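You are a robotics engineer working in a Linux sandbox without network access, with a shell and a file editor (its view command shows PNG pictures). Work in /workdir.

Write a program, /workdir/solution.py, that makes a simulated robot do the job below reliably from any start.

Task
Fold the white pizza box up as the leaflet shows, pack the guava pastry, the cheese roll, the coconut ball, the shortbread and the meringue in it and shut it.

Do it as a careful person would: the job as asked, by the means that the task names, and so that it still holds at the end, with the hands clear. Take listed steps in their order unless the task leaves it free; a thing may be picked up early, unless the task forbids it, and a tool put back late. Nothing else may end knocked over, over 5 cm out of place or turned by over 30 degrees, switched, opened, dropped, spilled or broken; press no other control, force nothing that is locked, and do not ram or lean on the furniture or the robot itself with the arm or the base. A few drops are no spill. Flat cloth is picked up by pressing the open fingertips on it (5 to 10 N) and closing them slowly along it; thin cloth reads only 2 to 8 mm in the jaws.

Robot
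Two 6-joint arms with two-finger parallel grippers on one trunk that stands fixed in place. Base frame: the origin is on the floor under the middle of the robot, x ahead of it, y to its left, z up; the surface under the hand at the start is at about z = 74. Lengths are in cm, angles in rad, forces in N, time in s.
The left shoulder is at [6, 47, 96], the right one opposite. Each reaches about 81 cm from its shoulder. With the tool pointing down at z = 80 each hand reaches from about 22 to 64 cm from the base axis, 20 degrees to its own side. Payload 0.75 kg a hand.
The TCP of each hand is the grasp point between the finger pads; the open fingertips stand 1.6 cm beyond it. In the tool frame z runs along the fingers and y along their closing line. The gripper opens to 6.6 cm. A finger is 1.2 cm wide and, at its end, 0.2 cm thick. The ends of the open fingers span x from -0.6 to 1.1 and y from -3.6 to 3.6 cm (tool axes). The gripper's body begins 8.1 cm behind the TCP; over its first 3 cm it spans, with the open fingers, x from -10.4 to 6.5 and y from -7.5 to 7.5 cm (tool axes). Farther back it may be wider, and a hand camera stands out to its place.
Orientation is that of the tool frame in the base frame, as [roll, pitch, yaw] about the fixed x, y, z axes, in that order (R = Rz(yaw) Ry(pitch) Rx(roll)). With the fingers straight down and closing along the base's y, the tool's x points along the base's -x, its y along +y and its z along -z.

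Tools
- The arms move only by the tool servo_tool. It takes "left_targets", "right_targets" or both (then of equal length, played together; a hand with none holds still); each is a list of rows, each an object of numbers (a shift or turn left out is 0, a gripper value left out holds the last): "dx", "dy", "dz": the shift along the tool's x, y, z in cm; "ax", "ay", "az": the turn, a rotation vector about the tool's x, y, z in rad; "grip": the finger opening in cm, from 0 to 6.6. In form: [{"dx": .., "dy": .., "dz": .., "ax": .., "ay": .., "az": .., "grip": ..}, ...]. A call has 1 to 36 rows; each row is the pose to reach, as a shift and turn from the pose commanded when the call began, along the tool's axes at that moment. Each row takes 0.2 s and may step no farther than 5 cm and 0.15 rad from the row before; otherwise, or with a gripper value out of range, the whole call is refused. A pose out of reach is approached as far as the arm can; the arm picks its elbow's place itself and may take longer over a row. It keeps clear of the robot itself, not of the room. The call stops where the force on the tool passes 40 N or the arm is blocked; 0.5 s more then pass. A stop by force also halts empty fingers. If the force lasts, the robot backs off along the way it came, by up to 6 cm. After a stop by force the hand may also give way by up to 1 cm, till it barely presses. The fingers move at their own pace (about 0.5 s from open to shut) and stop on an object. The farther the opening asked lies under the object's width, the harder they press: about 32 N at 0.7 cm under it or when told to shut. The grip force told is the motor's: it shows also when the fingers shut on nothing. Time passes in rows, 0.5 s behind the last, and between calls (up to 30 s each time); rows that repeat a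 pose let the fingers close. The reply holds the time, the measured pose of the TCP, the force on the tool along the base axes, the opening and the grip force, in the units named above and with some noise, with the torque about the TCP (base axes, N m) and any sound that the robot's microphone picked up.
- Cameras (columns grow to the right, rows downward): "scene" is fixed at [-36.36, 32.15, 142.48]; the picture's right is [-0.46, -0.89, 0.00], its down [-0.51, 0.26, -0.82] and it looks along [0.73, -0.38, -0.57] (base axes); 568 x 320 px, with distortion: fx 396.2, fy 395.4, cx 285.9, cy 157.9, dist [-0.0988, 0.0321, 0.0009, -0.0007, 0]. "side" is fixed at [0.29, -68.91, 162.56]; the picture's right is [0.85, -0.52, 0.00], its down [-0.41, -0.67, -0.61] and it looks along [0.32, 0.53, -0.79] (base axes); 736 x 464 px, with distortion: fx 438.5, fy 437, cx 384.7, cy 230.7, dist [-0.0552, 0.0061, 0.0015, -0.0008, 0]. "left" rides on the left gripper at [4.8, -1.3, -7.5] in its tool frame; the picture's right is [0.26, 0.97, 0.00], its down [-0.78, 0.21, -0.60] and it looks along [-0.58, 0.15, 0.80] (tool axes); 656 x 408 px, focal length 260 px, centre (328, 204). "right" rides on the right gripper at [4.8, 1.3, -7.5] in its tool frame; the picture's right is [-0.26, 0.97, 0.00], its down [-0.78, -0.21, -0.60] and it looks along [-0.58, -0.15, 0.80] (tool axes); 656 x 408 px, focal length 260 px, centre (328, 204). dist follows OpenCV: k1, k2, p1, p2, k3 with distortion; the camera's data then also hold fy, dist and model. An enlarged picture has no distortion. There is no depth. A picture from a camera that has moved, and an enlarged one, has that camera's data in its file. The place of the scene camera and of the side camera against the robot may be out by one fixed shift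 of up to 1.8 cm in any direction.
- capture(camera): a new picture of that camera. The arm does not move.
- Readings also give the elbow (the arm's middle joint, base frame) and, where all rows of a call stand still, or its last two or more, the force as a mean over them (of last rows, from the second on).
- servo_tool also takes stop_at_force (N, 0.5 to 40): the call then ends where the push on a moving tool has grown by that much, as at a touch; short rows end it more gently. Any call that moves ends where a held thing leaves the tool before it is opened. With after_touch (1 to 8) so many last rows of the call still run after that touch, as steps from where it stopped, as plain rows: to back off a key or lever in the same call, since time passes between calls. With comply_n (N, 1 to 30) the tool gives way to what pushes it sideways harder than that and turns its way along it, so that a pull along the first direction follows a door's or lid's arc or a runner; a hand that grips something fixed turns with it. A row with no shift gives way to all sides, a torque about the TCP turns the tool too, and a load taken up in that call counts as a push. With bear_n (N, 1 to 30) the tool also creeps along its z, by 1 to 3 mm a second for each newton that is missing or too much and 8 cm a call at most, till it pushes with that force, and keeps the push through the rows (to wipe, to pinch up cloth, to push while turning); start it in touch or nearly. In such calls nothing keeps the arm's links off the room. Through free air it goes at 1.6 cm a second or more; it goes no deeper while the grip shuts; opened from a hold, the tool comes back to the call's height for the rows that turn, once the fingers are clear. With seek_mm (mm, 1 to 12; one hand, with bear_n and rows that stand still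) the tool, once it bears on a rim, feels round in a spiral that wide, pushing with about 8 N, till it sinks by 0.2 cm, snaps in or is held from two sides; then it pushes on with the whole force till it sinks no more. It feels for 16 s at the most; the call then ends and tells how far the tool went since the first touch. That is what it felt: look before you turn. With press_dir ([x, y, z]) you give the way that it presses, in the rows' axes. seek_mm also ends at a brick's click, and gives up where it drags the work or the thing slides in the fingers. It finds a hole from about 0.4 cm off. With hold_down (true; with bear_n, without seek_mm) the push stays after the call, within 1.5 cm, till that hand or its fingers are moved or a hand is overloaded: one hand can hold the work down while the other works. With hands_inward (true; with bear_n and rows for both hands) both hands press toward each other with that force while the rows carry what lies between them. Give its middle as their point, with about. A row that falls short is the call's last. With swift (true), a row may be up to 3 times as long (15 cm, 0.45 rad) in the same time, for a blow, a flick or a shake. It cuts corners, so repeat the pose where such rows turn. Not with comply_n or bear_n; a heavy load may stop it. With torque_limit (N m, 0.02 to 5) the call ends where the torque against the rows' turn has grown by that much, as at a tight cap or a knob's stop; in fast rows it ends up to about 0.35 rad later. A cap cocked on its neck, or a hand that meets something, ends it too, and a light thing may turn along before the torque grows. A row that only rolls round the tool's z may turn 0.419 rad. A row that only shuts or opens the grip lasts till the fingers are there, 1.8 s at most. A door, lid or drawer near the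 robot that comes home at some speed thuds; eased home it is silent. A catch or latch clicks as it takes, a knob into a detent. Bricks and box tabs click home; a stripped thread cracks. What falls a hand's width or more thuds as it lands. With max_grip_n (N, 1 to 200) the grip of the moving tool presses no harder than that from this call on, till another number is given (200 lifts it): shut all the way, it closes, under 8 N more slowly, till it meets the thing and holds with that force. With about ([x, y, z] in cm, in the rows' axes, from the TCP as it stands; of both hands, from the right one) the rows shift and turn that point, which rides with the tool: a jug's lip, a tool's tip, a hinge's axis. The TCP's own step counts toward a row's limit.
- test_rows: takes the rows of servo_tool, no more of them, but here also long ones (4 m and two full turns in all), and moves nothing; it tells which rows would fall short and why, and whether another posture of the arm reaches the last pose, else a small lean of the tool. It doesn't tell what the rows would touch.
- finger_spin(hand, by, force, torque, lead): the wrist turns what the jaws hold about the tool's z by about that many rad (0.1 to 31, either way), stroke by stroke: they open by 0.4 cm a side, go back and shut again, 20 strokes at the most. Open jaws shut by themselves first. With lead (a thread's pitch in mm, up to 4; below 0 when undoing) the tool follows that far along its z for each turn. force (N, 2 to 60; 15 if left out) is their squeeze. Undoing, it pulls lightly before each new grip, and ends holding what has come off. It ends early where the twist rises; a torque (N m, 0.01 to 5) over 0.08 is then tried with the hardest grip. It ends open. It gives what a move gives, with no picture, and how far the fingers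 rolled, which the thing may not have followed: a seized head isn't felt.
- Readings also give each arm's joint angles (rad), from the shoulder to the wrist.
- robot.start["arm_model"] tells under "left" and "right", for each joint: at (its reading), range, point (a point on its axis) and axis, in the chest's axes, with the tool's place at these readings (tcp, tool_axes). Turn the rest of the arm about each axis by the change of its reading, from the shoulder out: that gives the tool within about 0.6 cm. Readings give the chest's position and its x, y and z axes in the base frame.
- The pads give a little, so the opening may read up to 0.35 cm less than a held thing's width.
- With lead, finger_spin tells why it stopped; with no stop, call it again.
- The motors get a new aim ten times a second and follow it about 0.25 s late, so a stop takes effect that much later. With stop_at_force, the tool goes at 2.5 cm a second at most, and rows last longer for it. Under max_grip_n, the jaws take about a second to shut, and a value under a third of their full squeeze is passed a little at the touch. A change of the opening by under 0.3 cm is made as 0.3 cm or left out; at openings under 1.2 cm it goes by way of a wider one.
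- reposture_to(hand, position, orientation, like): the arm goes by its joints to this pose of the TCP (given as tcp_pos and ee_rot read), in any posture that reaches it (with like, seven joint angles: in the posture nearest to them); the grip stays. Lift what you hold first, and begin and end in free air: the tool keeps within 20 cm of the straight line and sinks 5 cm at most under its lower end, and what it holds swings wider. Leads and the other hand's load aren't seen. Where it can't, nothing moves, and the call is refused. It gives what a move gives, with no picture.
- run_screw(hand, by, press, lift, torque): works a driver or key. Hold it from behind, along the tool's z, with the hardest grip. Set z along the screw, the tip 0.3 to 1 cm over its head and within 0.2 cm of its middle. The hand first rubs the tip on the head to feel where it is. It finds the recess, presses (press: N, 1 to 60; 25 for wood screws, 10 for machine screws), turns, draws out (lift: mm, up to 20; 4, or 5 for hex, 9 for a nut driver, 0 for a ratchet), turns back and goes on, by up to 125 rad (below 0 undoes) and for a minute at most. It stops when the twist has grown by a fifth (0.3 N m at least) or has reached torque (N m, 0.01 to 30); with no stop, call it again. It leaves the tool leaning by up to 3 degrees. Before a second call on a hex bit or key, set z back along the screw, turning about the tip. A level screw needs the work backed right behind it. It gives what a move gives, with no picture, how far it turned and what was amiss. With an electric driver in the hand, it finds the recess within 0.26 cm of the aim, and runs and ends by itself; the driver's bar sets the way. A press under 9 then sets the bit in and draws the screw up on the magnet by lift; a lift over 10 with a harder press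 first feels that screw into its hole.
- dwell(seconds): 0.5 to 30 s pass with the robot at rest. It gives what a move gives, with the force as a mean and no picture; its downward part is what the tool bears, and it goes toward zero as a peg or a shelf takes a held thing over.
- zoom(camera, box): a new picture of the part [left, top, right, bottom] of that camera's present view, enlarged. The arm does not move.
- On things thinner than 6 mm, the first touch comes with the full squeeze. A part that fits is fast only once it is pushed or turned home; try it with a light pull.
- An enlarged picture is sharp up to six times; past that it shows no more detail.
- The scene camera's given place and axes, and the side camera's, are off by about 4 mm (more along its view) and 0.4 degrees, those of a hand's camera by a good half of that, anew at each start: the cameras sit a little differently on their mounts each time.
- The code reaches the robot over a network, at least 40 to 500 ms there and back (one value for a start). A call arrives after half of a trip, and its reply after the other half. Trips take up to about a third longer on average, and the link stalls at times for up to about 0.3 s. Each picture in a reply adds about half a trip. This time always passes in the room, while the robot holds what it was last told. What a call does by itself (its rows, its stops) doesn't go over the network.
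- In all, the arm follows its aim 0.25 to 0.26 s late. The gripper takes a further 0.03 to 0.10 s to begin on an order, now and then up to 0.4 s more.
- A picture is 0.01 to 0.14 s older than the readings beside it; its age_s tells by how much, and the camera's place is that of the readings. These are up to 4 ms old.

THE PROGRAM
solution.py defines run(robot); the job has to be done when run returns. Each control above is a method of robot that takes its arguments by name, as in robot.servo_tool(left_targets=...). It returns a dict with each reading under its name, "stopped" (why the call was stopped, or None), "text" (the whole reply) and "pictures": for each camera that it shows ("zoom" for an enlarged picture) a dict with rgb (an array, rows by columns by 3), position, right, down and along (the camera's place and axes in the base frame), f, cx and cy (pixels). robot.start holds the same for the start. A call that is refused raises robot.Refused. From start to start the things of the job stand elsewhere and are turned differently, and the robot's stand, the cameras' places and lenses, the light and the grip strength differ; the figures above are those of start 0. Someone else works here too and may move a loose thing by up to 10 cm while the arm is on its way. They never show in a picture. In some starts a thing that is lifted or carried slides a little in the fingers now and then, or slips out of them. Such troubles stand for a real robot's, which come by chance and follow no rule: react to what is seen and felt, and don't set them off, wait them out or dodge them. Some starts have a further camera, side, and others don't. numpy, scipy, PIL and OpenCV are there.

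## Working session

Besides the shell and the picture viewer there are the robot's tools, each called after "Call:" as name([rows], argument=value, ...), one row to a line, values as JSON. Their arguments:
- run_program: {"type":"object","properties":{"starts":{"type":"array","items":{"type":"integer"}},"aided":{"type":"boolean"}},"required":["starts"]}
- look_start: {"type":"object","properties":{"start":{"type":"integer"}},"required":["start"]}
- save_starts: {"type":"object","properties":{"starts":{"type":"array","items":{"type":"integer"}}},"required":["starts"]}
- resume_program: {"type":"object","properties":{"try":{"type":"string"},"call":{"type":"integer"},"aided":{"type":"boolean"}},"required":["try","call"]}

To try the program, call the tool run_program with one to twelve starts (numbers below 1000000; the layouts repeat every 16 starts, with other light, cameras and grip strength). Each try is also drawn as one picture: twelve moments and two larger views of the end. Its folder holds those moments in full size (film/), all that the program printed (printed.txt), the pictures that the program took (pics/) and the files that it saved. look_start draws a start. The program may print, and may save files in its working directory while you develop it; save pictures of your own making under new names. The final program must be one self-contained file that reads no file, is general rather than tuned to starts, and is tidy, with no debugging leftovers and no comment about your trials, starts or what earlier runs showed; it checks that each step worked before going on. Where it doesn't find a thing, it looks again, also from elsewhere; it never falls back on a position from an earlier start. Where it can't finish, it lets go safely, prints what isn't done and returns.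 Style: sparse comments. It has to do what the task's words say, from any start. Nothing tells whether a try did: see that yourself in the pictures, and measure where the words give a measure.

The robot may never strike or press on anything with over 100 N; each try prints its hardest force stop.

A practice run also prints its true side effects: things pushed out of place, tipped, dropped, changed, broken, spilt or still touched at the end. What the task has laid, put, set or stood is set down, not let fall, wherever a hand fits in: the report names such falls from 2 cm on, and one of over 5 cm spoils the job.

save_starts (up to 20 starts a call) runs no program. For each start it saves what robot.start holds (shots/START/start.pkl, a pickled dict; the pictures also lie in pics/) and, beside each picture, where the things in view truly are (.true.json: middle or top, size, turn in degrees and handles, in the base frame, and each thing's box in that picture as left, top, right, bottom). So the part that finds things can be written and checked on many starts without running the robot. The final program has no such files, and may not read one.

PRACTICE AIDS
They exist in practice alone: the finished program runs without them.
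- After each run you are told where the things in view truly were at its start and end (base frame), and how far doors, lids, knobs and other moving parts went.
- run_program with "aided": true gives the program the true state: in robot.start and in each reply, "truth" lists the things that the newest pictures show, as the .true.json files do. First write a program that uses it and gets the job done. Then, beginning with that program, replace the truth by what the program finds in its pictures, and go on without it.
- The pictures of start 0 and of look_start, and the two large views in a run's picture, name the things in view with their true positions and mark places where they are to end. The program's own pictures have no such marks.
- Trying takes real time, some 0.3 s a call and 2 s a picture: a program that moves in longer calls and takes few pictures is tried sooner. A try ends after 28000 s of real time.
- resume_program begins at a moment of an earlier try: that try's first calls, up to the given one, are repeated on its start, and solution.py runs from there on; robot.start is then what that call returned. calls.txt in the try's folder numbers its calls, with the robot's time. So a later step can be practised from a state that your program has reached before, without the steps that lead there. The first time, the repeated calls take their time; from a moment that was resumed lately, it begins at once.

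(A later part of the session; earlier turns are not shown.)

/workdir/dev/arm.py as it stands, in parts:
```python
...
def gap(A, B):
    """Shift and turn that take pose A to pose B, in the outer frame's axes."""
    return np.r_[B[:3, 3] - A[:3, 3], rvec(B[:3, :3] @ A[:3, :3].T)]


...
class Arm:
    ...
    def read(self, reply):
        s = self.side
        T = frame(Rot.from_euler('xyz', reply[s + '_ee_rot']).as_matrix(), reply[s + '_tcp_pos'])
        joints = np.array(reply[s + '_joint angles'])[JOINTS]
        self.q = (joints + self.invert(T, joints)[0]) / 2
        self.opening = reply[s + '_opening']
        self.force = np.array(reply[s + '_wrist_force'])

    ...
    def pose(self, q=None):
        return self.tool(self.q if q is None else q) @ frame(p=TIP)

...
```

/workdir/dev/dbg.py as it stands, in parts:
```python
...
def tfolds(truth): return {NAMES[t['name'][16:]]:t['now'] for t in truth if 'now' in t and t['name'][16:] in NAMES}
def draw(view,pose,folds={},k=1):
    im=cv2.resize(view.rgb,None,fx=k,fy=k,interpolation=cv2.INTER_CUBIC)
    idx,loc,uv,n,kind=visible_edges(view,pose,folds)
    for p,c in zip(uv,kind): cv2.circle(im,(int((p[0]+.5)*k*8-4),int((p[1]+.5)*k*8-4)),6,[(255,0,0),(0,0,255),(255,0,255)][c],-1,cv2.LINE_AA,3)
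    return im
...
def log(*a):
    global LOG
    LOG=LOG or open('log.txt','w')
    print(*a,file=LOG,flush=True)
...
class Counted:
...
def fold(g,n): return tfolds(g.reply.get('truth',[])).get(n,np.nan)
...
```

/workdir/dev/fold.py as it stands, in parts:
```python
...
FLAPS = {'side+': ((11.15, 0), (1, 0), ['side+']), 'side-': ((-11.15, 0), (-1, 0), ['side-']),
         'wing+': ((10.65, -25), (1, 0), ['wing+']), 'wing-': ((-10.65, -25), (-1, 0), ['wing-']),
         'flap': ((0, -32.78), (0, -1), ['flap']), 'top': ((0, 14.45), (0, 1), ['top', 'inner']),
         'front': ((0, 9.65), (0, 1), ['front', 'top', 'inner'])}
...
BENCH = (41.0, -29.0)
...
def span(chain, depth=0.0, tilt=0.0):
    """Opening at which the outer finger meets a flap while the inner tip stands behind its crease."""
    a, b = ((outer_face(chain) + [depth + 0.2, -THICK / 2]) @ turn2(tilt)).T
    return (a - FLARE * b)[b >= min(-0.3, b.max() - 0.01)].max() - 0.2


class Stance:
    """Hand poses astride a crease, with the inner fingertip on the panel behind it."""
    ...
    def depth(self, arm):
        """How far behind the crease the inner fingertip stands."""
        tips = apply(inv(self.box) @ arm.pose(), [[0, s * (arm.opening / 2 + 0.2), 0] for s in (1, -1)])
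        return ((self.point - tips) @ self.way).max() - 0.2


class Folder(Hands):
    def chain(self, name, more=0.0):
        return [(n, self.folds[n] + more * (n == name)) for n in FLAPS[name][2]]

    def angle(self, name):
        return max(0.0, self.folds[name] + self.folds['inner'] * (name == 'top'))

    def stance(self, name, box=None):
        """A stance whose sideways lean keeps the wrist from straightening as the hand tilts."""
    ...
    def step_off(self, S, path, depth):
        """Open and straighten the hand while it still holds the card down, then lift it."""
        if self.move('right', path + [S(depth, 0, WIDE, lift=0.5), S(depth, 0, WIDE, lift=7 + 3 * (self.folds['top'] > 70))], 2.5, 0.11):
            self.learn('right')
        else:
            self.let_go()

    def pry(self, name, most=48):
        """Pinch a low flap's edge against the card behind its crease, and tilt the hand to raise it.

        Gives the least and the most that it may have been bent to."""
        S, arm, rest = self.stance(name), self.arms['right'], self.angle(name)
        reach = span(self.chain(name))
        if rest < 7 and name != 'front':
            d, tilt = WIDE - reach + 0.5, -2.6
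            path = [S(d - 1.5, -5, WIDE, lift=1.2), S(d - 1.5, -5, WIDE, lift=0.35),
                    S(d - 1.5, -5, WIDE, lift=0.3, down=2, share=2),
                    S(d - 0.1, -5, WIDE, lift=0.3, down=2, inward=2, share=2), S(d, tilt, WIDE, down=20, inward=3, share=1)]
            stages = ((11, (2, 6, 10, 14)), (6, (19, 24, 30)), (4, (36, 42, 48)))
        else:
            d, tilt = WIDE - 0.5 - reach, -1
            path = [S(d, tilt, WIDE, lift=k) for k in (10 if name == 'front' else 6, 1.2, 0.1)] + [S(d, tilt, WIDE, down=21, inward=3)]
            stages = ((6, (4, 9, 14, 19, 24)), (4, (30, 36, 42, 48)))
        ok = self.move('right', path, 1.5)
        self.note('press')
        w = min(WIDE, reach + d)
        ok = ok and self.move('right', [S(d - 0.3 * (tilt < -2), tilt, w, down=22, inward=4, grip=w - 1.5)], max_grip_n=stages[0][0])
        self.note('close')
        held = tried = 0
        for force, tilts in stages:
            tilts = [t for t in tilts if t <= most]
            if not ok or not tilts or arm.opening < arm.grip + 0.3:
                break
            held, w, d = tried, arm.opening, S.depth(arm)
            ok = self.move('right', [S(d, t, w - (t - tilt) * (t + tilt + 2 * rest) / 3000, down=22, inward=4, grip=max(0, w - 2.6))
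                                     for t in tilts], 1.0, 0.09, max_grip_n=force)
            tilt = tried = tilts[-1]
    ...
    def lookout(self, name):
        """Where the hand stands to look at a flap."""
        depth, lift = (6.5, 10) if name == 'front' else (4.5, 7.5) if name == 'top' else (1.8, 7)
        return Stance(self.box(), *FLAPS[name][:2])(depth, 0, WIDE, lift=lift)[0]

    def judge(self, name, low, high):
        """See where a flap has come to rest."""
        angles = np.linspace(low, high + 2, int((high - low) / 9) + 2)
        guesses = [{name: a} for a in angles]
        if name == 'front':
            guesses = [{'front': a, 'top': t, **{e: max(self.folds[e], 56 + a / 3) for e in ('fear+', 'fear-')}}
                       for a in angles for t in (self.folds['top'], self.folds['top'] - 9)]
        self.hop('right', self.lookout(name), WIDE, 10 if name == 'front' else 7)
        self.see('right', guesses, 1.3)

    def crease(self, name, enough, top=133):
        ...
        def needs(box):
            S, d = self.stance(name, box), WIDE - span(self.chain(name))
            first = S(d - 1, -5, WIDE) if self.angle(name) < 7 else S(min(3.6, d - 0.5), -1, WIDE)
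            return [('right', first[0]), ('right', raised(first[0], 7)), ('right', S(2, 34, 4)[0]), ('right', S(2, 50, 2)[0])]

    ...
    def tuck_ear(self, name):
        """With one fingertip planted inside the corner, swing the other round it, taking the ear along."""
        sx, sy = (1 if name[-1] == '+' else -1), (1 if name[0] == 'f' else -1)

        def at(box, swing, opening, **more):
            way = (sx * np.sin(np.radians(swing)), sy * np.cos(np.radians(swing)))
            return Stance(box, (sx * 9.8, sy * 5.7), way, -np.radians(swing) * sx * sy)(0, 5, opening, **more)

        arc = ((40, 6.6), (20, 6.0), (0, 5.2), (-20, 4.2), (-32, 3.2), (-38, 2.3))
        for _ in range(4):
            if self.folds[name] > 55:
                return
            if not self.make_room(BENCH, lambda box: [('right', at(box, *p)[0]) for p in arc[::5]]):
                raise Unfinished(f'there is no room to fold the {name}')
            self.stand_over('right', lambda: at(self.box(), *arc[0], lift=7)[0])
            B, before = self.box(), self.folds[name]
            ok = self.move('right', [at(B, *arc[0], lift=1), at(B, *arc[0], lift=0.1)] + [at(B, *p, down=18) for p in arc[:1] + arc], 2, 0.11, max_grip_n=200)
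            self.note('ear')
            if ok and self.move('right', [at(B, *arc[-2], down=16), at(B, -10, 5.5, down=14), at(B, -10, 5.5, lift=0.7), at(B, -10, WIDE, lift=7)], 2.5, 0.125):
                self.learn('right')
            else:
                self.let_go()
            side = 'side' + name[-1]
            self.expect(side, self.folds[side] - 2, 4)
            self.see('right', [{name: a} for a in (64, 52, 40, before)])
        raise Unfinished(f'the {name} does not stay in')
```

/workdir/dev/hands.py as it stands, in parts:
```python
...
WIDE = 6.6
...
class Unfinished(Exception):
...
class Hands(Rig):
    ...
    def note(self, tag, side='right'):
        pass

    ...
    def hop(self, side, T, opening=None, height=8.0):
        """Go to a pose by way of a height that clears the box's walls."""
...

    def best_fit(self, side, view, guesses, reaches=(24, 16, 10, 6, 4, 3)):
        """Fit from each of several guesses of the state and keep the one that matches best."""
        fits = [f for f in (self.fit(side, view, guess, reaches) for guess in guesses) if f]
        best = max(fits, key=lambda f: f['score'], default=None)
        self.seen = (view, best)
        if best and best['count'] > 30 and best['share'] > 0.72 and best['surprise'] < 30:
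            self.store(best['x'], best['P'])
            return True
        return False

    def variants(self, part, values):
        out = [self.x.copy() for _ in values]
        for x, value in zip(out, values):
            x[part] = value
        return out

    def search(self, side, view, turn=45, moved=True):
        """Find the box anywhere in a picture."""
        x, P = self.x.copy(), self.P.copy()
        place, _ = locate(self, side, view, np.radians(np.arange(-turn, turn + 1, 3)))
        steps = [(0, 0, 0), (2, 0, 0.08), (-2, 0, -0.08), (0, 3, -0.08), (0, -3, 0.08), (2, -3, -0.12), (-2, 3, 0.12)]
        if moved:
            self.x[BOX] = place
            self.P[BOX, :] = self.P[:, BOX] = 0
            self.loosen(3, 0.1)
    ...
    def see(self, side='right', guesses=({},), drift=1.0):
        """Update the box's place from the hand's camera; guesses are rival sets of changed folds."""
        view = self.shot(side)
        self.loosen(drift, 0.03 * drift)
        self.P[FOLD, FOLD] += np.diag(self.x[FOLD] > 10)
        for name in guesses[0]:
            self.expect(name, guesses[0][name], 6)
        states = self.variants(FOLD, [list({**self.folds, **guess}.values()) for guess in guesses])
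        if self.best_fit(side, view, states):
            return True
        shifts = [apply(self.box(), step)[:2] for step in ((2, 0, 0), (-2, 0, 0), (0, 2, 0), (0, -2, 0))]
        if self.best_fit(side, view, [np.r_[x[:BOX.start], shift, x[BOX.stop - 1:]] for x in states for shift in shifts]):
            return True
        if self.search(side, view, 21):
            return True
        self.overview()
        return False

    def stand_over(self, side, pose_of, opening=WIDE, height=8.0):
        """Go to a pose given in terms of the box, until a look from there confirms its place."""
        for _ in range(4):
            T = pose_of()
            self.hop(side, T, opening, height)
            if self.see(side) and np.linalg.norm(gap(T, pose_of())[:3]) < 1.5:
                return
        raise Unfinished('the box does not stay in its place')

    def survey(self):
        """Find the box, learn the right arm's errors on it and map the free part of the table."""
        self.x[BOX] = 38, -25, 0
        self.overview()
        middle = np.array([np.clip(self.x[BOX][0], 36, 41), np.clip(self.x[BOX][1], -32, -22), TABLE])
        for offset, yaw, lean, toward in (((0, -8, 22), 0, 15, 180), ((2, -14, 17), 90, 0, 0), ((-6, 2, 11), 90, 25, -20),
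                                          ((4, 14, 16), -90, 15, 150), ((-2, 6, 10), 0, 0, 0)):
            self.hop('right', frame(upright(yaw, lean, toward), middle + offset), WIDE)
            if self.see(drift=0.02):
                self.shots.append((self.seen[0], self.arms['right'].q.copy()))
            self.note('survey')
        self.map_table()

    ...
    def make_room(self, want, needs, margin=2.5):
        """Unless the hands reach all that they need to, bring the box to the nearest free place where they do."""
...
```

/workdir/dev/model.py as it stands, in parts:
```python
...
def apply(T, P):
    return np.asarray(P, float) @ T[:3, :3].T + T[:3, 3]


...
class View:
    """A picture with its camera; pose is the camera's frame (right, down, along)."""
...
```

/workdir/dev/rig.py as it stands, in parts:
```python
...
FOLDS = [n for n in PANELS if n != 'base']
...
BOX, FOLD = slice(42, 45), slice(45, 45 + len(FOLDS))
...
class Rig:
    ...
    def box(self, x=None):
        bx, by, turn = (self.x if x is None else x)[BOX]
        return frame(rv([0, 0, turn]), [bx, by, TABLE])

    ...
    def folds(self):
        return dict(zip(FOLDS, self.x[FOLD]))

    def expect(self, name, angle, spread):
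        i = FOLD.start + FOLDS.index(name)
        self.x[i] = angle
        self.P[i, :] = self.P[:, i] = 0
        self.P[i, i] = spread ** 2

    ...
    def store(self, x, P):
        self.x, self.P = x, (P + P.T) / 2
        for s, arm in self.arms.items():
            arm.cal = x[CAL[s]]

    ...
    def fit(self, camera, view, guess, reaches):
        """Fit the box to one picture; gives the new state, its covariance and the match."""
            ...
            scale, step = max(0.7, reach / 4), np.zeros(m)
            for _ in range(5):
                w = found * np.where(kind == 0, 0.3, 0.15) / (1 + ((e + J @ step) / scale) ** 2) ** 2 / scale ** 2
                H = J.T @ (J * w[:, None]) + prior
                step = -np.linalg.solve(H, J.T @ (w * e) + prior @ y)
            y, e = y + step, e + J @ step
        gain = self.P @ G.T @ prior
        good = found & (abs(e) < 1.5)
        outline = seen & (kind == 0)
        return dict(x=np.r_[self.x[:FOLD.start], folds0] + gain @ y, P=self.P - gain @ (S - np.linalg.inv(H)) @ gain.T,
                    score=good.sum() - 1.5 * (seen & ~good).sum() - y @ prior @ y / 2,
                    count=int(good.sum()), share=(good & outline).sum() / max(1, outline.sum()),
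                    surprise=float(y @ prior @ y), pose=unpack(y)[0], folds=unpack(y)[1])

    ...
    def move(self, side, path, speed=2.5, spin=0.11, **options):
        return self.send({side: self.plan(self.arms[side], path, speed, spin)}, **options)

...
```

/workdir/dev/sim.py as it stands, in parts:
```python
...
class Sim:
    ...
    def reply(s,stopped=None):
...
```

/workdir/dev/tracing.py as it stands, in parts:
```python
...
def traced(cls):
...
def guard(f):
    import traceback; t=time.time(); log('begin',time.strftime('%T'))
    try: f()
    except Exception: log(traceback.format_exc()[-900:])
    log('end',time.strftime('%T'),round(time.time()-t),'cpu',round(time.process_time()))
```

```bash
cd /workdir
cat > exp/pry3.py <<'EOF'
from roll import *
from dbg import log,tfolds
class Test(Roller):
    def trial(self,name,kind,G=11,t0=-2.6,share=1.0,down=20,gap=0.5,more=0.5):
        S,arm=self.stance(name),self.arms['right']
        self.hop('right',self.lookout(name),WIDE,7); self.see(drift=1)
        S=self.stance(name)
        reach=span(self.chain(name)); out=[]
        def rec():
            T=inv(self.box())@arm.pose(); tips=apply(T,[[0,s*arm.opening/2,0] for s in(1,-1)]); u=(tips-S.point)@S.way; o=u.argmax()
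            out.append(f'[{u[1-o]:.2f},{tips[1-o,2]:.2f} {u[o]:.2f},{tips[o,2]:.2f} w{arm.opening:.2f}/{self.reply["right_grip_force"]:.0f} f{tfolds(self.reply["truth"]).get(name,99):.1f}]')
        if kind=='drag':
            d,tilt=WIDE-reach+0.5,-2.6
            self.move('right',[S(d-1.5,-5,WIDE,lift=1.2),S(d-1.5,-5,WIDE,lift=0.35),S(d-1.5,-5,WIDE,lift=0.3,down=2,share=2),S(d-0.1,-5,WIDE,lift=0.3,down=2,inward=2,share=2),S(d,tilt,WIDE,down=20,inward=3,share=1)],1.5)
            w=WIDE; rec()
            self.move('right',[S(d-0.3,tilt,w,down=22,inward=4,grip=w-1.5)],max_grip_n=G); rec()
        else:
            d,tilt=WIDE-reach-gap,t0
            self.move('right',[S(d,tilt,WIDE,lift=1.2),S(d,tilt,WIDE,lift=0.2),S(d,tilt,WIDE,down=down,share=share)],1.5); rec()
            w=WIDE-gap-more
            self.move('right',[S(d,tilt,w,down=down,share=share,inward=3)]*3,max_grip_n=200); rec()
            self.move('right',[S(S.depth(arm),tilt,arm.opening,down=22,share=share,inward=4,grip=arm.opening-1.5)]*2,max_grip_n=G); rec()
        self.robot.capture(camera='right')
        w,d=arm.opening,S.depth(arm)
        for ts in((0,2),(4,7)):
            self.move('right',[S(d,t,w-(t-tilt)*(t+tilt)/3000,down=22,inward=4,grip=max(0,w-2.6)) for t in ts],1.0,0.09,max_grip_n=G); rec()
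        self.step_off(S,[S(d,2,min(WIDE,arm.opening+1),down=14),S(d,0,WIDE,down=14)],d)
        log(name,kind,G,t0,share,*out)
EOF
cat > solution.py <<'EOF'
import sys; sys.path[:0]=['/workdir/dev','/workdir/exp']
from tracing import *
from pry3 import *
def run(robot):
    g=Test(Counted(robot))
    def go():
        g.survey()
        g.make_room(BENCH,lambda b:[('right',Stance(b,*FLAPS[n][:2])(1,-3,WIDE,lift=h)[0]) for n in('side+','top') for h in(0,7)])
        for n in('side+','top'):
            g.trial(n,'drag')
            g.trial(n,'hard')
            g.trial(n,'hard',G=15)
            g.trial(n,'hard',t0=-4,share=1.3)
            g.trial(n,'hard',t0=-2.2,share=0.5)
    guard(go)
EOF
```

```text
(no output)
```

Call:
run_program(starts=[8,3,5], aided=true)

```text
start 8: the program ran to its end; ended at 178 s after 105 calls; force stops 0; side effects: none; picture: runs/036_start8/film.png
truly, at the start (base frame, cm): white pizza box middle [43.4, -13.2, 74.1], turned -178.0 degrees; guava pastry middle [43.5, 31.8, 75.4], turned 164.0 degrees; white pizza box inside top [43.4, -13.4, 74.3], turned -178.0 degrees; cheese roll middle [35.3, 33.9, 75.5], turned 164.0 degrees; coconut ball middle [40.5, 23.6, 75.8], turned 159.0 degrees; shortbread middle [31.5, 23.7, 75.3], turned 159.0 degrees; meringue middle [37.4, 15.5, 75.9], turned 161.0 degrees; white pizza box right front ear middle [29.4, -1.5, 74.1], turned to -0.0 degrees (shut 90.0, open 0.0); white pizza box front wall middle [43.0, -1.1, 74.1], turned to -0.0 degrees (shut 90.0, open 0.0); white pizza box right side middle [29.9, -13.7, 74.1], turned to 0.0 degrees (shut 90.0, open 0.0); white pizza box wall top middle [42.9, 1.6, 74.1], turned to -0.0 degrees (shut 90.0, open 0.0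); white pizza box inner wall middle [42.8, 4.3, 74.1], turned to 0.0 degrees (shut 90.0, open 0.0); white pizza box right back ear middle [30.3, -25.7, 74.1], turned to 0.0 degrees (shut 90.0, open 0.0); white pizza box back wall middle [43.9, -25.3, 74.1], turned to -0.0 degrees (shut 90.0, open 0.0); white pizza box left front ear middle [56.5, -0.5, 74.1], turned to -0.0 degrees (shut 90.0, open 0.0); white pizza box left side middle [57.0, -12.7, 74.1], turned to 0.0 degrees (shut 90.0, open 0.0)
truly, at the end (base frame, cm): white pizza box middle [39.6, -31.4, 74.2], turned -179.0 degrees; guava pastry middle [43.5, 31.8, 75.4], turned 164.0 degrees; white pizza box inside top [39.6, -31.6, 74.3], turned -179.0 degrees; cheese roll middle [35.3, 33.9, 75.5], turned 164.0 degrees; coconut ball middle [40.5, 23.6, 75.8], turned 159.0 degrees; shortbread middle [31.5, 23.7, 75.3], turned 159.0 degrees; meringue middle [37.4, 15.5, 75.9], turned 161.0 degrees; white pizza box inner wall middle [39.2, -13.9, 74.2], turned to 0.3 degrees (shut 90.0, open 0.0); white pizza box wall top middle [39.3, -16.6, 74.2], turned to 0.6 degrees (shut 90.0, open 0.0); white pizza box front wall middle [39.3, -19.4, 74.2], turned to -0.0 degrees (shut 90.0, open 0.0); white pizza box left front ear middle [52.9, -18.9, 74.2], turned to 0.2 degrees (shut 90.0, open 0.0); white pizza box right front ear middle [25.8, -19.5, 74.2], turned to 0.2 degrees (shut 90.0, open 0.0); white pizza box left side middle [53.2, -31.1, 74.2], turned to 0.0 degrees (shut 90.0, open 0.0); white pizza box right side middle [26.1, -31.8, 74.2], turned to 0.1 degrees (shut 90.0, open 0.0); white pizza box back wall middle [39.9, -43.5, 74.1], turned to 0.0 degrees (shut 90.0, open 0.0); white pizza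 box left back ear middle [53.4, -43.1, 74.2], turned to 0.3 degrees (shut 90.0, open 0.0)
truly, parts that move: white pizza box right front ear turns from 90 (shut) to 0 (open) degrees: -0 at the start, -0 to 0.2 on the way, 0.2 at the end; white pizza box front wall turns from 90 (shut) to 0 (open) degrees: -0 at the start, -0.2 to 0.1 on the way, -0 at the end; white pizza box right side turns from 90 (shut) to 0 (open) degrees: 0 at the start, 0 to 0.1 on the way, 0.1 at the end; white pizza box wall top turns from 90 (shut) to 0 (open) degrees: -0 at the start, -0 to 7.3 on the way, 0.6 at the end; white pizza box inner wall turns from 90 (shut) to 0 (open) degrees: 0 at the start, -0.1 to 8.9 on the way, 0.3 at the end; white pizza box right back ear turns from 90 (shut) to 0 (open) degrees: 0 at the start, 0 to 0.1 on the way, 0.1 at the end; white pizza box back wall turns from 90 (shut) to 0 (open) degrees: -0 at the start, -0.1 to 0.1 on the way, 0 at the end; white pizza box left front ear turns from 90 (shut) to 0 (open) degrees: -0 at the start, -0 to 0.2 on the way, 0.2 at the end

start 3: the program ran to its end; ended at 162 s after 100 calls; force stops 0; side effects: none; picture: runs/036_start3/film.png
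truly, at the start (base frame, cm): white pizza box middle [34.3, -25.3, 74.1], turned -166.0 degrees; guava pastry middle [36.3, 13.4, 75.4], turned -40.0 degrees; white pizza box inside top [34.3, -25.4, 74.3], turned -166.0 degrees; cheese roll middle [42.9, 8.1, 75.5], turned -40.0 degrees; coconut ball middle [42.4, 19.6, 75.8], turned -45.0 degrees; shortbread middle [50.5, 15.9, 75.3], turned -45.0 degrees; meringue middle [48.5, 25.8, 75.9], turned -43.0 degrees; white pizza box front wall middle [31.4, -13.5, 74.1], turned to -0.0 degrees (shut 90.0, open 0.0); white pizza box left front ear middle [44.5, -10.1, 74.1], turned to -0.0 degrees (shut 90.0, open 0.0); white pizza box wall top middle [30.7, -10.9, 74.1], turned to -0.0 degrees (shut 90.0, open 0.0); white pizza box left side middle [47.4, -22.0, 74.1], turned to 0.0 degrees (shut 90.0, open 0.0); white pizza box inner wall middle [30.1, -8.3, 74.1], turned to 0.0 degrees (shut 90.0, open 0.0); baking sheet middle [45.4, 16.7, 74.4], turned -44.0 degrees; white pizza box back wall middle [37.1, -37.0, 74.1], turned to -0.0 degrees (shut 90.0, open 0.0); white pizza box right front ear middle [18.2, -16.6, 74.1], turned to -0.0 degrees (shut 90.0, open 0.0); white pizza box left back ear middle [50.3, -33.7, 74.1], turned to 0.0 degrees (shut 90.0, open 0.0)
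truly, at the end (base frame, cm): white pizza box middle [31.6, -28.7, 74.2], turned -165.0 degrees; guava pastry middle [36.3, 13.4, 75.4], turned -40.0 degrees; white pizza box inside top [31.7, -28.8, 74.3], turned -165.0 degrees; cheese roll middle [42.9, 8.1, 75.5], turned -40.0 degrees; coconut ball middle [42.4, 19.6, 75.8], turned -45.0 degrees; shortbread middle [50.5, 15.9, 75.3], turned -45.0 degrees; meringue middle [48.5, 25.8, 75.9], turned -43.0 degrees; white pizza box inner wall middle [27.2, -11.7, 74.2], turned to 0.5 degrees (shut 90.0, open 0.0); white pizza box wall top middle [27.9, -14.3, 74.2], turned to 1.0 degrees (shut 90.0, open 0.0); white pizza box front wall middle [28.6, -17.0, 74.2], turned to -0.0 degrees (shut 90.0, open 0.0); white pizza box left front ear middle [41.6, -13.4, 74.2], turned to 0.2 degrees (shut 90.0, open 0.0); white pizza box right front ear middle [15.4, -20.2, 74.2], turned to 0.2 degrees (shut 90.0, open 0.0); white pizza box left side middle [44.7, -25.3, 74.2], turned to 0.0 degrees (shut 90.0, open 0.0); white pizza box right side middle [18.5, -32.1, 74.2], turned to 0.1 degrees (shut 90.0, open 0.0); baking sheet middle [45.4, 16.7, 74.4], turned -44.0 degrees; white pizza box back wall middle [34.7, -40.4, 74.2], turned to -0.0 degrees (shut 90.0, open 0.0)
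truly, parts that move: white pizza box front wall turns from 90 (shut) to 0 (open) degrees: -0 at the start, -0.2 to 0.4 on the way, -0 at the end; white pizza box left front ear turns from 90 (shut) to 0 (open) degrees: -0 at the start, -0 to 0.3 on the way, 0.2 at the end; white pizza box wall top turns from 90 (shut) to 0 (open) degrees: -0 at the start, -0.3 to 6.7 on the way, 1 at the end; white pizza box left side turns from 90 (shut) to 0 (open) degrees: 0 at the start, 0 to 12.5 on the way, 0 at the end; white pizza box inner wall turns from 90 (shut) to 0 (open) degrees: 0 at the start, -0.1 to 9 on the way, 0.5 at the end; white pizza box back wall turns from 90 (shut) to 0 (open) degrees: -0 at the start, -0 to 0.1 on the way, -0 at the end; white pizza box right front ear turns from 90 (shut) to 0 (open) degrees: -0 at the start, -0 to 0.2 on the way, 0.2 at the end; white pizza box left back ear turns from 90 (shut) to 0 (open) degrees: 0 at the start, 0 to 0.4 on the way, 0.4 at the end

start 5: the program ran to its end; ended at 178 s after 100 calls; force stops 0; side effects: none; picture: runs/036_start5/film.png
truly, at the start (base frame, cm): white pizza box middle [37.7, -28.2, 74.1], turned -170.0 degrees; guava pastry middle [42.3, 21.3, 75.4], turned -165.0 degrees; white pizza box inside top [37.7, -28.4, 74.3], turned -170.0 degrees; cheese roll middle [34.2, 18.8, 75.5], turned -165.0 degrees; coconut ball middle [43.9, 12.7, 75.8], turned -170.0 degrees; shortbread middle [36.2, 8.2, 75.3], turned -170.0 degrees; meringue middle [45.5, 4.2, 75.9], turned -168.0 degrees; white pizza box front wall middle [35.7, -16.3, 74.1], turned to -0.0 degrees (shut 90.0, open 0.0); white pizza box wall top middle [35.2, -13.6, 74.1], turned to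 -0.0 degrees (shut 90.0, open 0.0); white pizza box inner wall middle [34.8, -11.0, 74.1], turned to 0.0 degrees (shut 90.0, open 0.0); white pizza box left front ear middle [49.0, -13.9, 74.1], turned to -0.0 degrees (shut 90.0, open 0.0); white pizza box left side middle [51.1, -26.0, 74.1], turned to 0.0 degrees (shut 90.0, open 0.0); white pizza box right front ear middle [22.3, -18.4, 74.1], turned to -0.0 degrees (shut 90.0, open 0.0); white pizza box right side middle [24.3, -30.5, 74.1], turned to 0.0 degrees (shut 90.0, open 0.0); baking sheet middle [39.8, 11.9, 74.4], turned -169.0 degrees; white pizza box back wall middle [39.7, -40.1, 74.1], turned to -0.0 degrees (shut 90.0, open 0.0)
truly, at the end (base frame, cm): white pizza box middle [35.1, -31.1, 74.2], turned -169.0 degrees; guava pastry middle [42.3, 21.3, 75.4], turned -165.0 degrees; white pizza box inside top [35.2, -31.3, 74.3], turned -169.0 degrees; cheese roll middle [34.2, 18.8, 75.5], turned -165.0 degrees; coconut ball middle [43.9, 12.7, 75.8], turned -170.0 degrees; shortbread middle [36.2, 8.2, 75.3], turned -170.0 degrees; meringue middle [45.5, 4.2, 75.9], turned -168.0 degrees; white pizza box inner wall middle [31.9, -13.9, 74.2], turned to 0.6 degrees (shut 90.0, open 0.0); white pizza box wall top middle [32.4, -16.6, 74.2], turned to 1.1 degrees (shut 90.0, open 0.0); white pizza box front wall middle [32.9, -19.2, 74.2], turned to -0.0 degrees (shut 90.0, open 0.0); white pizza box left front ear middle [46.2, -16.6, 74.2], turned to 0.3 degrees (shut 90.0, open 0.0); white pizza box right front ear middle [19.6, -21.6, 74.2], turned to 0.2 degrees (shut 90.0, open 0.0); white pizza box left side middle [48.5, -28.6, 74.2], turned to 0.0 degrees (shut 90.0, open 0.0); white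 pizza box right side middle [21.8, -33.6, 74.2], turned to 0.1 degrees (shut 90.0, open 0.0); baking sheet middle [39.8, 11.9, 74.4], turned -169.0 degrees; white pizza box back wall middle [37.4, -43.0, 74.2], turned to -0.0 degrees (shut 90.0, open 0.0)
truly, parts that move: white pizza box front wall turns from 90 (shut) to 0 (open) degrees: -0 at the start, -0.2 to 0.3 on the way, -0 at the end; white pizza box wall top turns from 90 (shut) to 0 (open) degrees: -0 at the start, -0.2 to 7.1 on the way, 1.1 at the end; white pizza box inner wall turns from 90 (shut) to 0 (open) degrees: 0 at the start, -0.1 to 8.8 on the way, 0.6 at the end; white pizza box left front ear turns from 90 (shut) to 0 (open) degrees: -0 at the start, -0 to 0.3 on the way, 0.3 at the end; white pizza box left side turns from 90 (shut) to 0 (open) degrees: 0 at the start, 0 to 12.8 on the way, 0 at the end; white pizza box right front ear turns from 90 (shut) to 0 (open) degrees: -0 at the start, -0 to 0.2 on the way, 0.2 at the end; white pizza box right side turns from 90 (shut) to 0 (open) degrees: 0 at the start, 0 to 0.1 on the way, 0.1 at the end; white pizza box back wall turns from 90 (shut) to 0 (open) degrees: -0 at the start, -0 to 0.1 on the way, -0 at the end
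```

```bash
cd /workdir; for r in 8 3 5; do echo == $r; cat runs/036_start$r/log.txt | cut -c1-230; done
```

```text
== 8
begin 09:24:24
side+ drag 11 -2.6 1.0 [-1.65,0.32 4.77,0.12 w6.42/0 f0.1] [-1.67,0.34 4.67,0.08 w6.34/10 f-0.0] [-1.71,0.29 4.60,0.49 w6.31/12 f5.7] [-1.71,0.30 4.52,0.98 w6.27/11 f11.5]
side+ hard 11 -2.6 1.0 [-1.26,0.33 5.26,0.03 w6.52/0 f0.0] [-1.24,0.30 4.56,0.05 w5.81/4 f0.2] [-1.11,0.33 4.56,0.07 w5.67/9 f0.0] [-1.15,0.29 4.49,0.47 w5.64/11 f5.5] [-1.16,0.29 4.41,0.94 w5.61/11 f11.2]
side+ hard 15 -2.6 1.0 [-1.23,0.30 5.26,0.01 w6.49/0 f0.0] [-1.24,0.34 4.58,0.08 w5.83/6 f0.1] [-1.25,0.28 4.54,0.02 w5.80/13 f0.0] [-1.27,0.28 4.51,0.48 w5.78/13 f5.6] [-1.27,0.33 4.44,1.02 w5.75/12 f11.6]
side+ hard 11 -4 1.3 [-1.21,0.48 5.31,0.02 w6.54/0 f0.0] [-1.06,0.41 4.73,0.07 w5.80/4 f-0.0] [-0.02,0.33 4.60,0.06 w4.63/9 f0.0] [-0.04,0.30 4.50,0.47 w4.54/11 f5.1] [-0.08,0.32 4.43,0.83 w4.54/11 f9.4]
side+ hard 11 -2.2 0.5 [-1.31,0.25 5.26,-0.01 w6.58/0 f0.1] [-1.46,0.29 4.48,0.08 w5.95/9 f0.8] [-1.47,0.25 4.48,0.05 w5.95/10 f0.9] [-1.51,0.27 4.42,0.49 w5.93/9 f6.1] [-1.52,0.31 4.34,1.01 w5.90/11 f11.8]
top drag 11 -2.6 1.0 [-1.34,0.15 5.17,-0.15 w6.52/0 f0.4] [-1.32,0.19 5.15,-0.11 w6.48/12 f0.5] [-1.36,0.18 5.10,0.37 w6.46/12 f3.3] [-1.46,0.21 4.92,0.96 w6.42/10 f6.7]
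top hard 11 -2.6 1.0 [-0.88,0.19 5.70,-0.12 w6.58/0 f1.1] [-0.77,0.17 5.27,-0.08 w6.05/10 f1.6] [-0.80,0.14 5.25,-0.16 w6.05/10 f1.3] [-0.79,0.16 5.22,0.38 w6.01/12 f4.3] [-0.76,0.17 5.15,0.89 w5.95/11 f7.3]
top hard 15 -2.6 1.0 [-0.96,0.13 5.60,-0.20 w6.57/0 f0.6] [-0.89,0.17 5.12,-0.11 w6.02/10 f0.9] [-0.88,0.16 5.12,-0.12 w6.01/14 f0.9] [-0.86,0.16 5.14,0.34 w6.00/14 f3.5] [-0.38,0.22 4.37,0.79 w4.79/14 f5.0]
top hard 11 -4 1.3 [-1.07,0.32 5.43,-0.15 w6.52/0 f0.5] [-0.33,0.20 5.43,-0.11 w5.77/4 f0.5] [0.51,0.17 5.20,-0.13 w4.70/6 f0.3] [0.66,0.20 5.17,0.37 w4.52/11 f0.5] [0.57,0.19 5.05,0.73 w4.51/10 f2.5]
top hard 11 -2.2 0.5 [-0.87,0.16 5.69,-0.12 w6.57/0 f0.5] [-0.91,0.16 5.12,-0.07 w6.04/10 f1.2] [-0.91,0.18 5.13,-0.06 w6.04/10 f1.1] [-0.91,0.20 5.10,0.41 w6.02/9 f3.6] [-0.92,0.20 5.01,0.94 w5.98/11 f6.7]
end 09:29:48 323 cpu 5
== 3
begin 09:24:24
side+ drag 11 -2.6 1.0 [-1.95,0.12 4.57,-0.15 w6.53/0 f0.2] [-1.75,0.17 4.57,-0.12 w6.32/9 f0.0] [-1.72,0.20 4.53,0.42 w6.26/10 f6.2] [-1.75,0.19 4.42,0.93 w6.21/9 f12.5]
side+ hard 11 -2.6 1.0 [-1.40,0.20 5.10,-0.12 w6.51/0 f0.0] [-1.43,0.17 4.40,-0.07 w5.83/8 f0.4] [-1.42,0.15 4.40,-0.09 w5.83/9 f0.4] [-1.42,0.20 4.41,0.39 w5.83/9 f5.7] [-1.55,0.22 4.19,0.92 w5.78/9 f12.0]
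side+ hard 15 -2.6 1.0 [-1.39,0.15 5.12,-0.17 w6.51/0 f0.0] [-1.40,0.19 4.45,-0.05 w5.86/8 f0.7] [-1.49,0.14 4.25,-0.13 w5.75/16 f0.7] [-1.61,0.17 3.98,0.33 w5.59/16 f6.0] [-1.60,0.19 3.93,0.83 w5.56/15 f11.8]
side+ hard 11 -4 1.3 [-1.31,0.33 5.23,-0.13 w6.56/0 f0.0] [-0.92,0.25 4.74,-0.09 w5.67/4 f0.0] [-0.16,0.19 4.53,-0.09 w4.70/4 f0.0] [-0.14,0.18 4.37,0.31 w4.51/11 f5.1] [-0.20,0.21 4.27,0.74 w4.51/11 f10.0]
side+ hard 11 -2.2 0.5 [-1.38,0.17 5.17,-0.12 w6.56/0 f0.2] [-1.41,0.20 4.45,-0.03 w5.86/10 f1.2] [-1.40,0.19 4.45,-0.04 w5.86/9 f1.2] [-1.44,0.21 4.39,0.37 w5.83/9 f6.0] [-1.48,0.22 4.29,0.91 w5.81/10 f12.4]
top drag 11 -2.6 1.0 [-1.25,0.22 5.33,-0.05 w6.59/0 f0.3] [-1.16,0.23 5.20,-0.05 w6.37/9 f0.3] [-1.16,0.23 5.15,0.42 w6.32/9 f3.2] [-1.24,0.25 5.01,0.99 w6.29/9 f6.4]
top hard 11 -2.6 1.0 [-0.93,0.24 5.60,-0.09 w6.53/0 f1.1] [-0.69,0.21 5.14,-0.07 w5.83/6 f1.1] [-0.69,0.21 5.12,-0.07 w5.81/9 f1.0] [-0.69,0.24 5.09,0.40 w5.78/9 f3.7] [-0.70,0.22 5.01,0.90 w5.75/10 f6.7]
top hard 15 -2.6 1.0 [-0.91,0.23 5.56,-0.08 w6.48/0 f1.1] [-0.78,0.19 5.05,-0.05 w5.83/8 f1.3] [-0.83,0.19 4.99,-0.08 w5.83/13 f1.2] [-0.80,0.24 5.03,0.39 w5.83/12 f3.6] [-0.47,0.26 4.68,0.87 w5.18/10 f6.1]
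top hard 11 -4 1.3 [-0.83,0.38 5.66,-0.08 w6.51/0 f0.5] [-0.33,0.30 5.38,-0.06 w5.72/3 f0.5] [0.62,0.22 5.23,-0.08 w4.62/2 f0.5] [0.82,0.22 5.11,0.33 w4.29/10 f0.3] [0.80,0.29 5.06,0.80 w4.29/9 f2.0]
top hard 11 -2.2 0.5 [-0.87,0.22 5.68,-0.05 w6.56/0 f0.3] [-0.76,0.21 5.22,-0.01 w5.99/13 f1.0] [-0.79,0.18 5.20,-0.09 w5.99/13 f1.0] [-0.77,0.22 5.20,0.38 w5.97/13 f3.2] [-0.80,0.23 5.10,0.93 w5.94/12 f6.4]
end 09:29:22 298 cpu 4
== 5
begin 09:24:24
side+ drag 11 -2.6 1.0 [-1.73,0.16 4.77,-0.08 w6.50/0 f0.1] [-1.73,0.13 4.68,-0.16 w6.42/10 f0.0] [-1.73,0.14 4.64,0.36 w6.38/8 f6.2] [-1.75,0.20 4.55,0.96 w6.35/11 f12.7]
side+ hard 11 -2.6 1.0 [-1.55,0.21 4.98,-0.15 w6.54/0 f0.4] [-1.37,0.16 4.45,-0.12 w5.83/7 f0.4] [-1.36,0.16 4.47,-0.11 w5.83/10 f0.6] [-1.44,0.18 4.36,0.38 w5.81/9 f6.5] [-1.51,0.21 4.23,0.90 w5.78/9 f12.4]
side+ hard 15 -2.6 1.0 [-1.41,0.21 5.08,-0.12 w6.50/0 f0.0] [-1.50,0.16 4.44,-0.12 w5.95/12 f0.2] [-1.48,0.19 4.46,-0.07 w5.95/12 f0.2] [-1.52,0.19 4.41,0.38 w5.93/16 f5.7] [-1.54,0.19 4.30,0.90 w5.89/15 f12.1]
side+ hard 11 -4 1.3 [-1.30,0.33 5.20,-0.14 w6.52/0 f0.0] [-0.89,0.26 4.82,-0.08 w5.72/3 f0.0] [-0.05,0.19 4.56,-0.10 w4.62/8 f0.1] [0.06,0.22 4.52,0.35 w4.46/9 f5.3] [-0.01,0.25 4.42,0.79 w4.46/10 f10.4]
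side+ hard 11 -2.2 0.5 [-1.55,0.17 4.98,-0.13 w6.54/0 f0.2] [-1.49,0.18 4.41,-0.10 w5.91/9 f0.7] [-1.50,0.17 4.41,-0.06 w5.91/9 f1.2] [-1.57,0.21 4.32,0.41 w5.89/10 f6.4] [-1.60,0.23 4.20,0.95 w5.85/10 f12.8]
top drag 11 -2.6 1.0 [-1.47,0.23 5.11,-0.07 w6.59/0 f0.1] [-1.38,0.27 5.13,-0.02 w6.52/9 f0.2] [-1.43,0.24 5.05,0.44 w6.48/10 f3.2] [-1.52,0.25 4.88,0.98 w6.44/10 f6.3]
top hard 11 -2.6 1.0 [-0.88,0.27 5.65,-0.06 w6.54/0 f1.3] [-0.66,0.23 5.15,-0.05 w5.81/7 f1.4] [-0.46,0.21 5.16,-0.07 w5.62/9 f1.3] [-0.45,0.20 5.14,0.37 w5.59/9 f4.2] [-0.44,0.23 5.08,0.90 w5.57/9 f7.1]
top hard 15 -2.6 1.0 [-1.04,0.24 5.47,-0.09 w6.52/0 f0.7] [-0.72,0.23 5.18,-0.02 w5.91/10 f0.9] [-0.66,0.19 5.09,-0.10 w5.76/14 f0.8] [-0.65,0.22 5.08,0.37 w5.74/13 f3.3] [-0.27,0.25 4.63,0.84 w4.94/16 f5.5]
top hard 11 -4 1.3 [-0.89,0.42 5.63,-0.05 w6.54/0 f0.8] [-0.40,0.31 5.33,-0.04 w5.74/3 f0.8] [0.50,0.24 5.18,-0.07 w4.69/3 f0.7] [0.73,0.24 5.08,0.35 w4.35/10 f0.4] [0.68,0.26 5.01,0.76 w4.35/9 f2.2]
top hard 11 -2.2 0.5 [-1.11,0.24 5.43,-0.06 w6.54/0 f-0.2] [-0.75,0.22 5.16,-0.03 w5.91/9 f0.7] [-0.73,0.22 5.17,-0.05 w5.91/10 f0.7] [-0.73,0.22 5.16,0.40 w5.89/9 f3.3] [-0.74,0.21 5.07,0.89 w5.85/10 f6.2]
end 09:29:45 321 cpu 5
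```

```bash
cd /workdir
python - <<'EOF'
s=open('/workdir/dev/rig.py').read()
s=s.replace("""        outline = seen & (kind == 0)
        return dict(""","""        outline = seen & (kind == 0)
        missed, there = (np.bincount(index[k], minlength=len(PANELS)) for k in (outline & ~good, outline))
        return dict(missing=[list(PANELS)[i] for i in np.argsort(-missed) if i and missed[i] > max(5, 0.45 * there[i])],
                    """)
open('/workdir/dev/rig.py','w').write(s)

s=open('/workdir/dev/hands.py').read()
a=s.index("    def best_fit"); b=s.index("    def variants")
s=s[:a]+'''    def best_fit(self, side, view, guesses, reaches=(24, 16, 10, 6, 4, 3)):
        """Fit from each of several guesses of the state and keep the one that matches best."""
        def best_of(guesses, reaches):
            return max(filter(None, (self.fit(side, view, x, reaches) for x in guesses)), key=lambda f: f['score'], default=None)

        best = best_of(guesses, reaches)
        missing = best['missing'][:2] if best and best['count'] > 30 and best['share'] > 0.4 else []
        for name in dict.fromkeys(n for m in missing for n in (m, PANELS[m][0]) if n != 'base'):
            if not best['missing']:
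                break
            i, P = FOLD.start + FOLDS.index(name), self.P.copy()
            self.P[i, i] += 36
            rival = best_of([np.r_[best['x'][:i], a, best['x'][i + 1:]] for a in range(-5, 105, 12)], (12, 7, 4, 3))
            if rival and rival['count'] > best['count'] + 5 and rival['score'] > best['score'] + 12:
                best = rival
            else:
                self.P = P
        self.seen = (view, best)
        if best and best['count'] > 30 and best['share'] > 0.72 and best['surprise'] < 30:
            self.store(best['x'], best['P'])
            return True
        return False

'''+s[b:]
s=s.replace("""        self.P[FOLD, FOLD] += np.diag(self.x[FOLD] > 10)
""","""        self.P[FOLD, FOLD] += np.diag([2.0 * (abs(a) > 2) for a in self.x[FOLD]])
""")
a=s.index("    def stand_over"); b=s.index("    def survey")
s=s[:a]+'''    def stand_over(self, side, pose_of, opening=WIDE, height=8.0):
        """Go to a pose given in terms of the box, until a look confirms its place."""
        for attempt in range(5):
            T = pose_of()
            self.hop(side, T, opening, height)
            close = self.see(side)
            if np.linalg.norm(gap(T, pose_of())[:3]) < 1.5 and (close or attempt):
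                return None if close else self.hop(side, pose_of(), opening, height)
        raise Unfinished('the box does not stay in its place')

'''+s[b:]
open('/workdir/dev/hands.py','w').write(s)

s=open('/workdir/dev/fold.py').read()
a=s.index("        if rest < 7 and name != 'front':"); b=s.index("        held = tried = 0")
s=s[:a]+'''        d, flat = WIDE - 0.45 - reach, rest < 7 and name != 'front'
        tilt, share = (-2.2, 0.5) if flat else (-1, 0)
        stages = (((12, (0, 2, 4, 6, 8.5, 11, 14)), (7, (17, 20, 23, 26, 30))) if flat else ((6.5, (2, 5, 8, 12, 16, 20, 24)),)) + ((5, (33, 36, 40, 44, 48)),)
        ok = self.move('right', [S(d, tilt, WIDE, lift=k) for k in (10 if name == 'front' else 6, 1.2, 0.15)]
                       + [S(d, tilt, WIDE, down=20, inward=3 * (not flat), share=share)], 1.5)
        self.note('press')
        w = reach + d
        if flat:
            ok = ok and self.move('right', [S(d, tilt, w - 0.5, down=20, inward=3, share=share)] * 3, max_grip_n=200)
            d, w = S.depth(arm), arm.opening
        ok = ok and self.move('right', [S(d, tilt, w, down=22, inward=4, share=share, grip=w - 1.5)] * 3, max_grip_n=stages[0][0])
        self.note('close')
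'''+s[b:]
s=s.replace("""            first = S(d - 1, -5, WIDE) if self.angle(name) < 7 else S(min(3.6, d - 0.5), -1, WIDE)
""","""            first = S(min(3.6, d - 0.5), -2, WIDE)
""")
s=s.replace("(4.5, 7.5) if name == 'top' else (1.8, 7)","(4.5, 8) if name == 'top' else (2.5, 8)")
s=s.replace("""        self.hop('right', self.lookout(name), WIDE, 10 if name == 'front' else 7)
""","""        if name.startswith('side') and high > 76:
            for ear in ('fear', 'bear'):
                self.expect(ear + name[-1], -5, 4)
        self.hop('right', self.lookout(name), WIDE, 10 if name == 'front' else 7)
""")
s=s.replace("self.expect(side, self.folds[side] - 2, 4)","self.expect(side, min(self.folds[side], 69), 5)")
open('/workdir/dev/fold.py','w').write(s)
EOF
cat > exp/relook.py <<'EOF'
import sys; sys.path[:0]=['/workdir/dev']
import dbg,util,time,pickle
from tracing import *
from roll import *
dbg.LOG=sys.stdout
class R:
    def __init__(s,st): s.start=st; s.n=0
def load(run,n,cls=Roller):
    L=pickle.load(open(f'/workdir/runs/{run}/look_{n}.pkl','rb')); import glob
    cks=sorted(glob.glob(f'/workdir/runs/{run}/ck_*.pkl'))
    g=cls.__new__(cls); g.__dict__.update(pickle.load(open(cks[0],'rb'))[1]); g.robot=R(None); g.robot.n=n; g.store(L['x'],L['P']); a=g.arms[L['side']]; a.q=L['q']; a.opening=L['w']; g.reply={'truth':L['truth']}
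    K=L['K']; v=View(dict(rgb=cv2.imdecode(L['rgb'],1),f=K[0,0],cx=K[0,2]+.5,cy=K[1,2]+.5,right=[1,0,0],down=[0,1,0],along=[0,0,1],position=[0,0,0]))
    return g,v,L
if __name__=='__main__':
    import os; os.chdir('/tmp')
    for n in sys.argv[2:]:
        g,v,L=load(sys.argv[1],int(n),traced(Roller)); t=time.time()
        g.best_fit(L['side'],v,L['guesses']); print(round(time.time()-t,1),g.seen[1]['missing'])
    cv2.imwrite('/workdir/v.png',draw(v,g.seen[1]['pose'],g.seen[1]['folds'],2)[...,::-1])
EOF
python exp/relook.py 035_start11 31 35 39 69 71 73 75 | cut -c1-200; python exp/relook.py 031_start8 132 134 136 | cut -c1-200
```

```text
   ok r #31 n104 s0.90 u1 at(39.3 -25.9 -11.7) off(-0.5 0.1 -0.7) side+=81 fear+=-5 bear+=0!-6
1.4 []
   ok r #35 n145 s0.93 u0 at(39.2 -25.9 -12.0) off(-0.6 0.1 -1.0) fear+=-5 bear+=0!-6
0.8 []
   ok r #39 n131 s0.95 u0 at(41.3 -28.9 -0.3) off(-0.5 0.0 -0.3) fear+=-5 bear+=0!-6
0.8 []
   ok r #69 n124 s0.91 u2 at(43.0 -29.3 -0.6) off(-0.5 -0.1 -0.6) inner=6!-0 side+=66 fear+=63 bear+=0!-6
2.0 []
   NO r #71 n76 s0.68 u0 at(42.9 -29.3 -0.5) off(-0.6 -0.1 -0.5) side+=65 bear+=0!-6
1.9 ['bear+']
   ok r #73 n466 s0.87 u3 at(42.9 -29.2 -0.5) off(-0.6 -0.0 -0.5) side+=65 fear-=-9!-3
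5.2 ['fear-', 'bear-']
   ok r #75 n96 s0.99 u6 at(43.0 -29.3 -0.6) off(-0.5 -0.1 -0.6) side+=66 bear+=-6
1.3 []
   NO r #132 n73 s0.29 u2 at(52.7 -39.3 3.1) off(7.9 -3.2 1.1) front=30!45 top=68!65 inner=10!-0 fear+=67 bear+=66 fear-=66 bear-=62
0.9 ['side+', 'inner', 'front', 'fear-', 'fear+']
   ok r #134 n695 s0.95 u2 at(43.9 -35.5 2.8) off(-0.9 0.6 0.8) front=45 top=68 inner=-3!-0 side+=65 fear+=66 bear+=66 side-=68 fear-=68 bear-=62
2.2 []
   NO r #136 n59 s0.11 u2 at(57.1 -17.6 -19.7) off(12.3 18.5 -21.7) front=37!45 top=69!65 inner=9!-0
1.0 ['side+', 'side-', 'back', 'bear+', 'wing-', 'flap', 'bear-', 'wing+']
```

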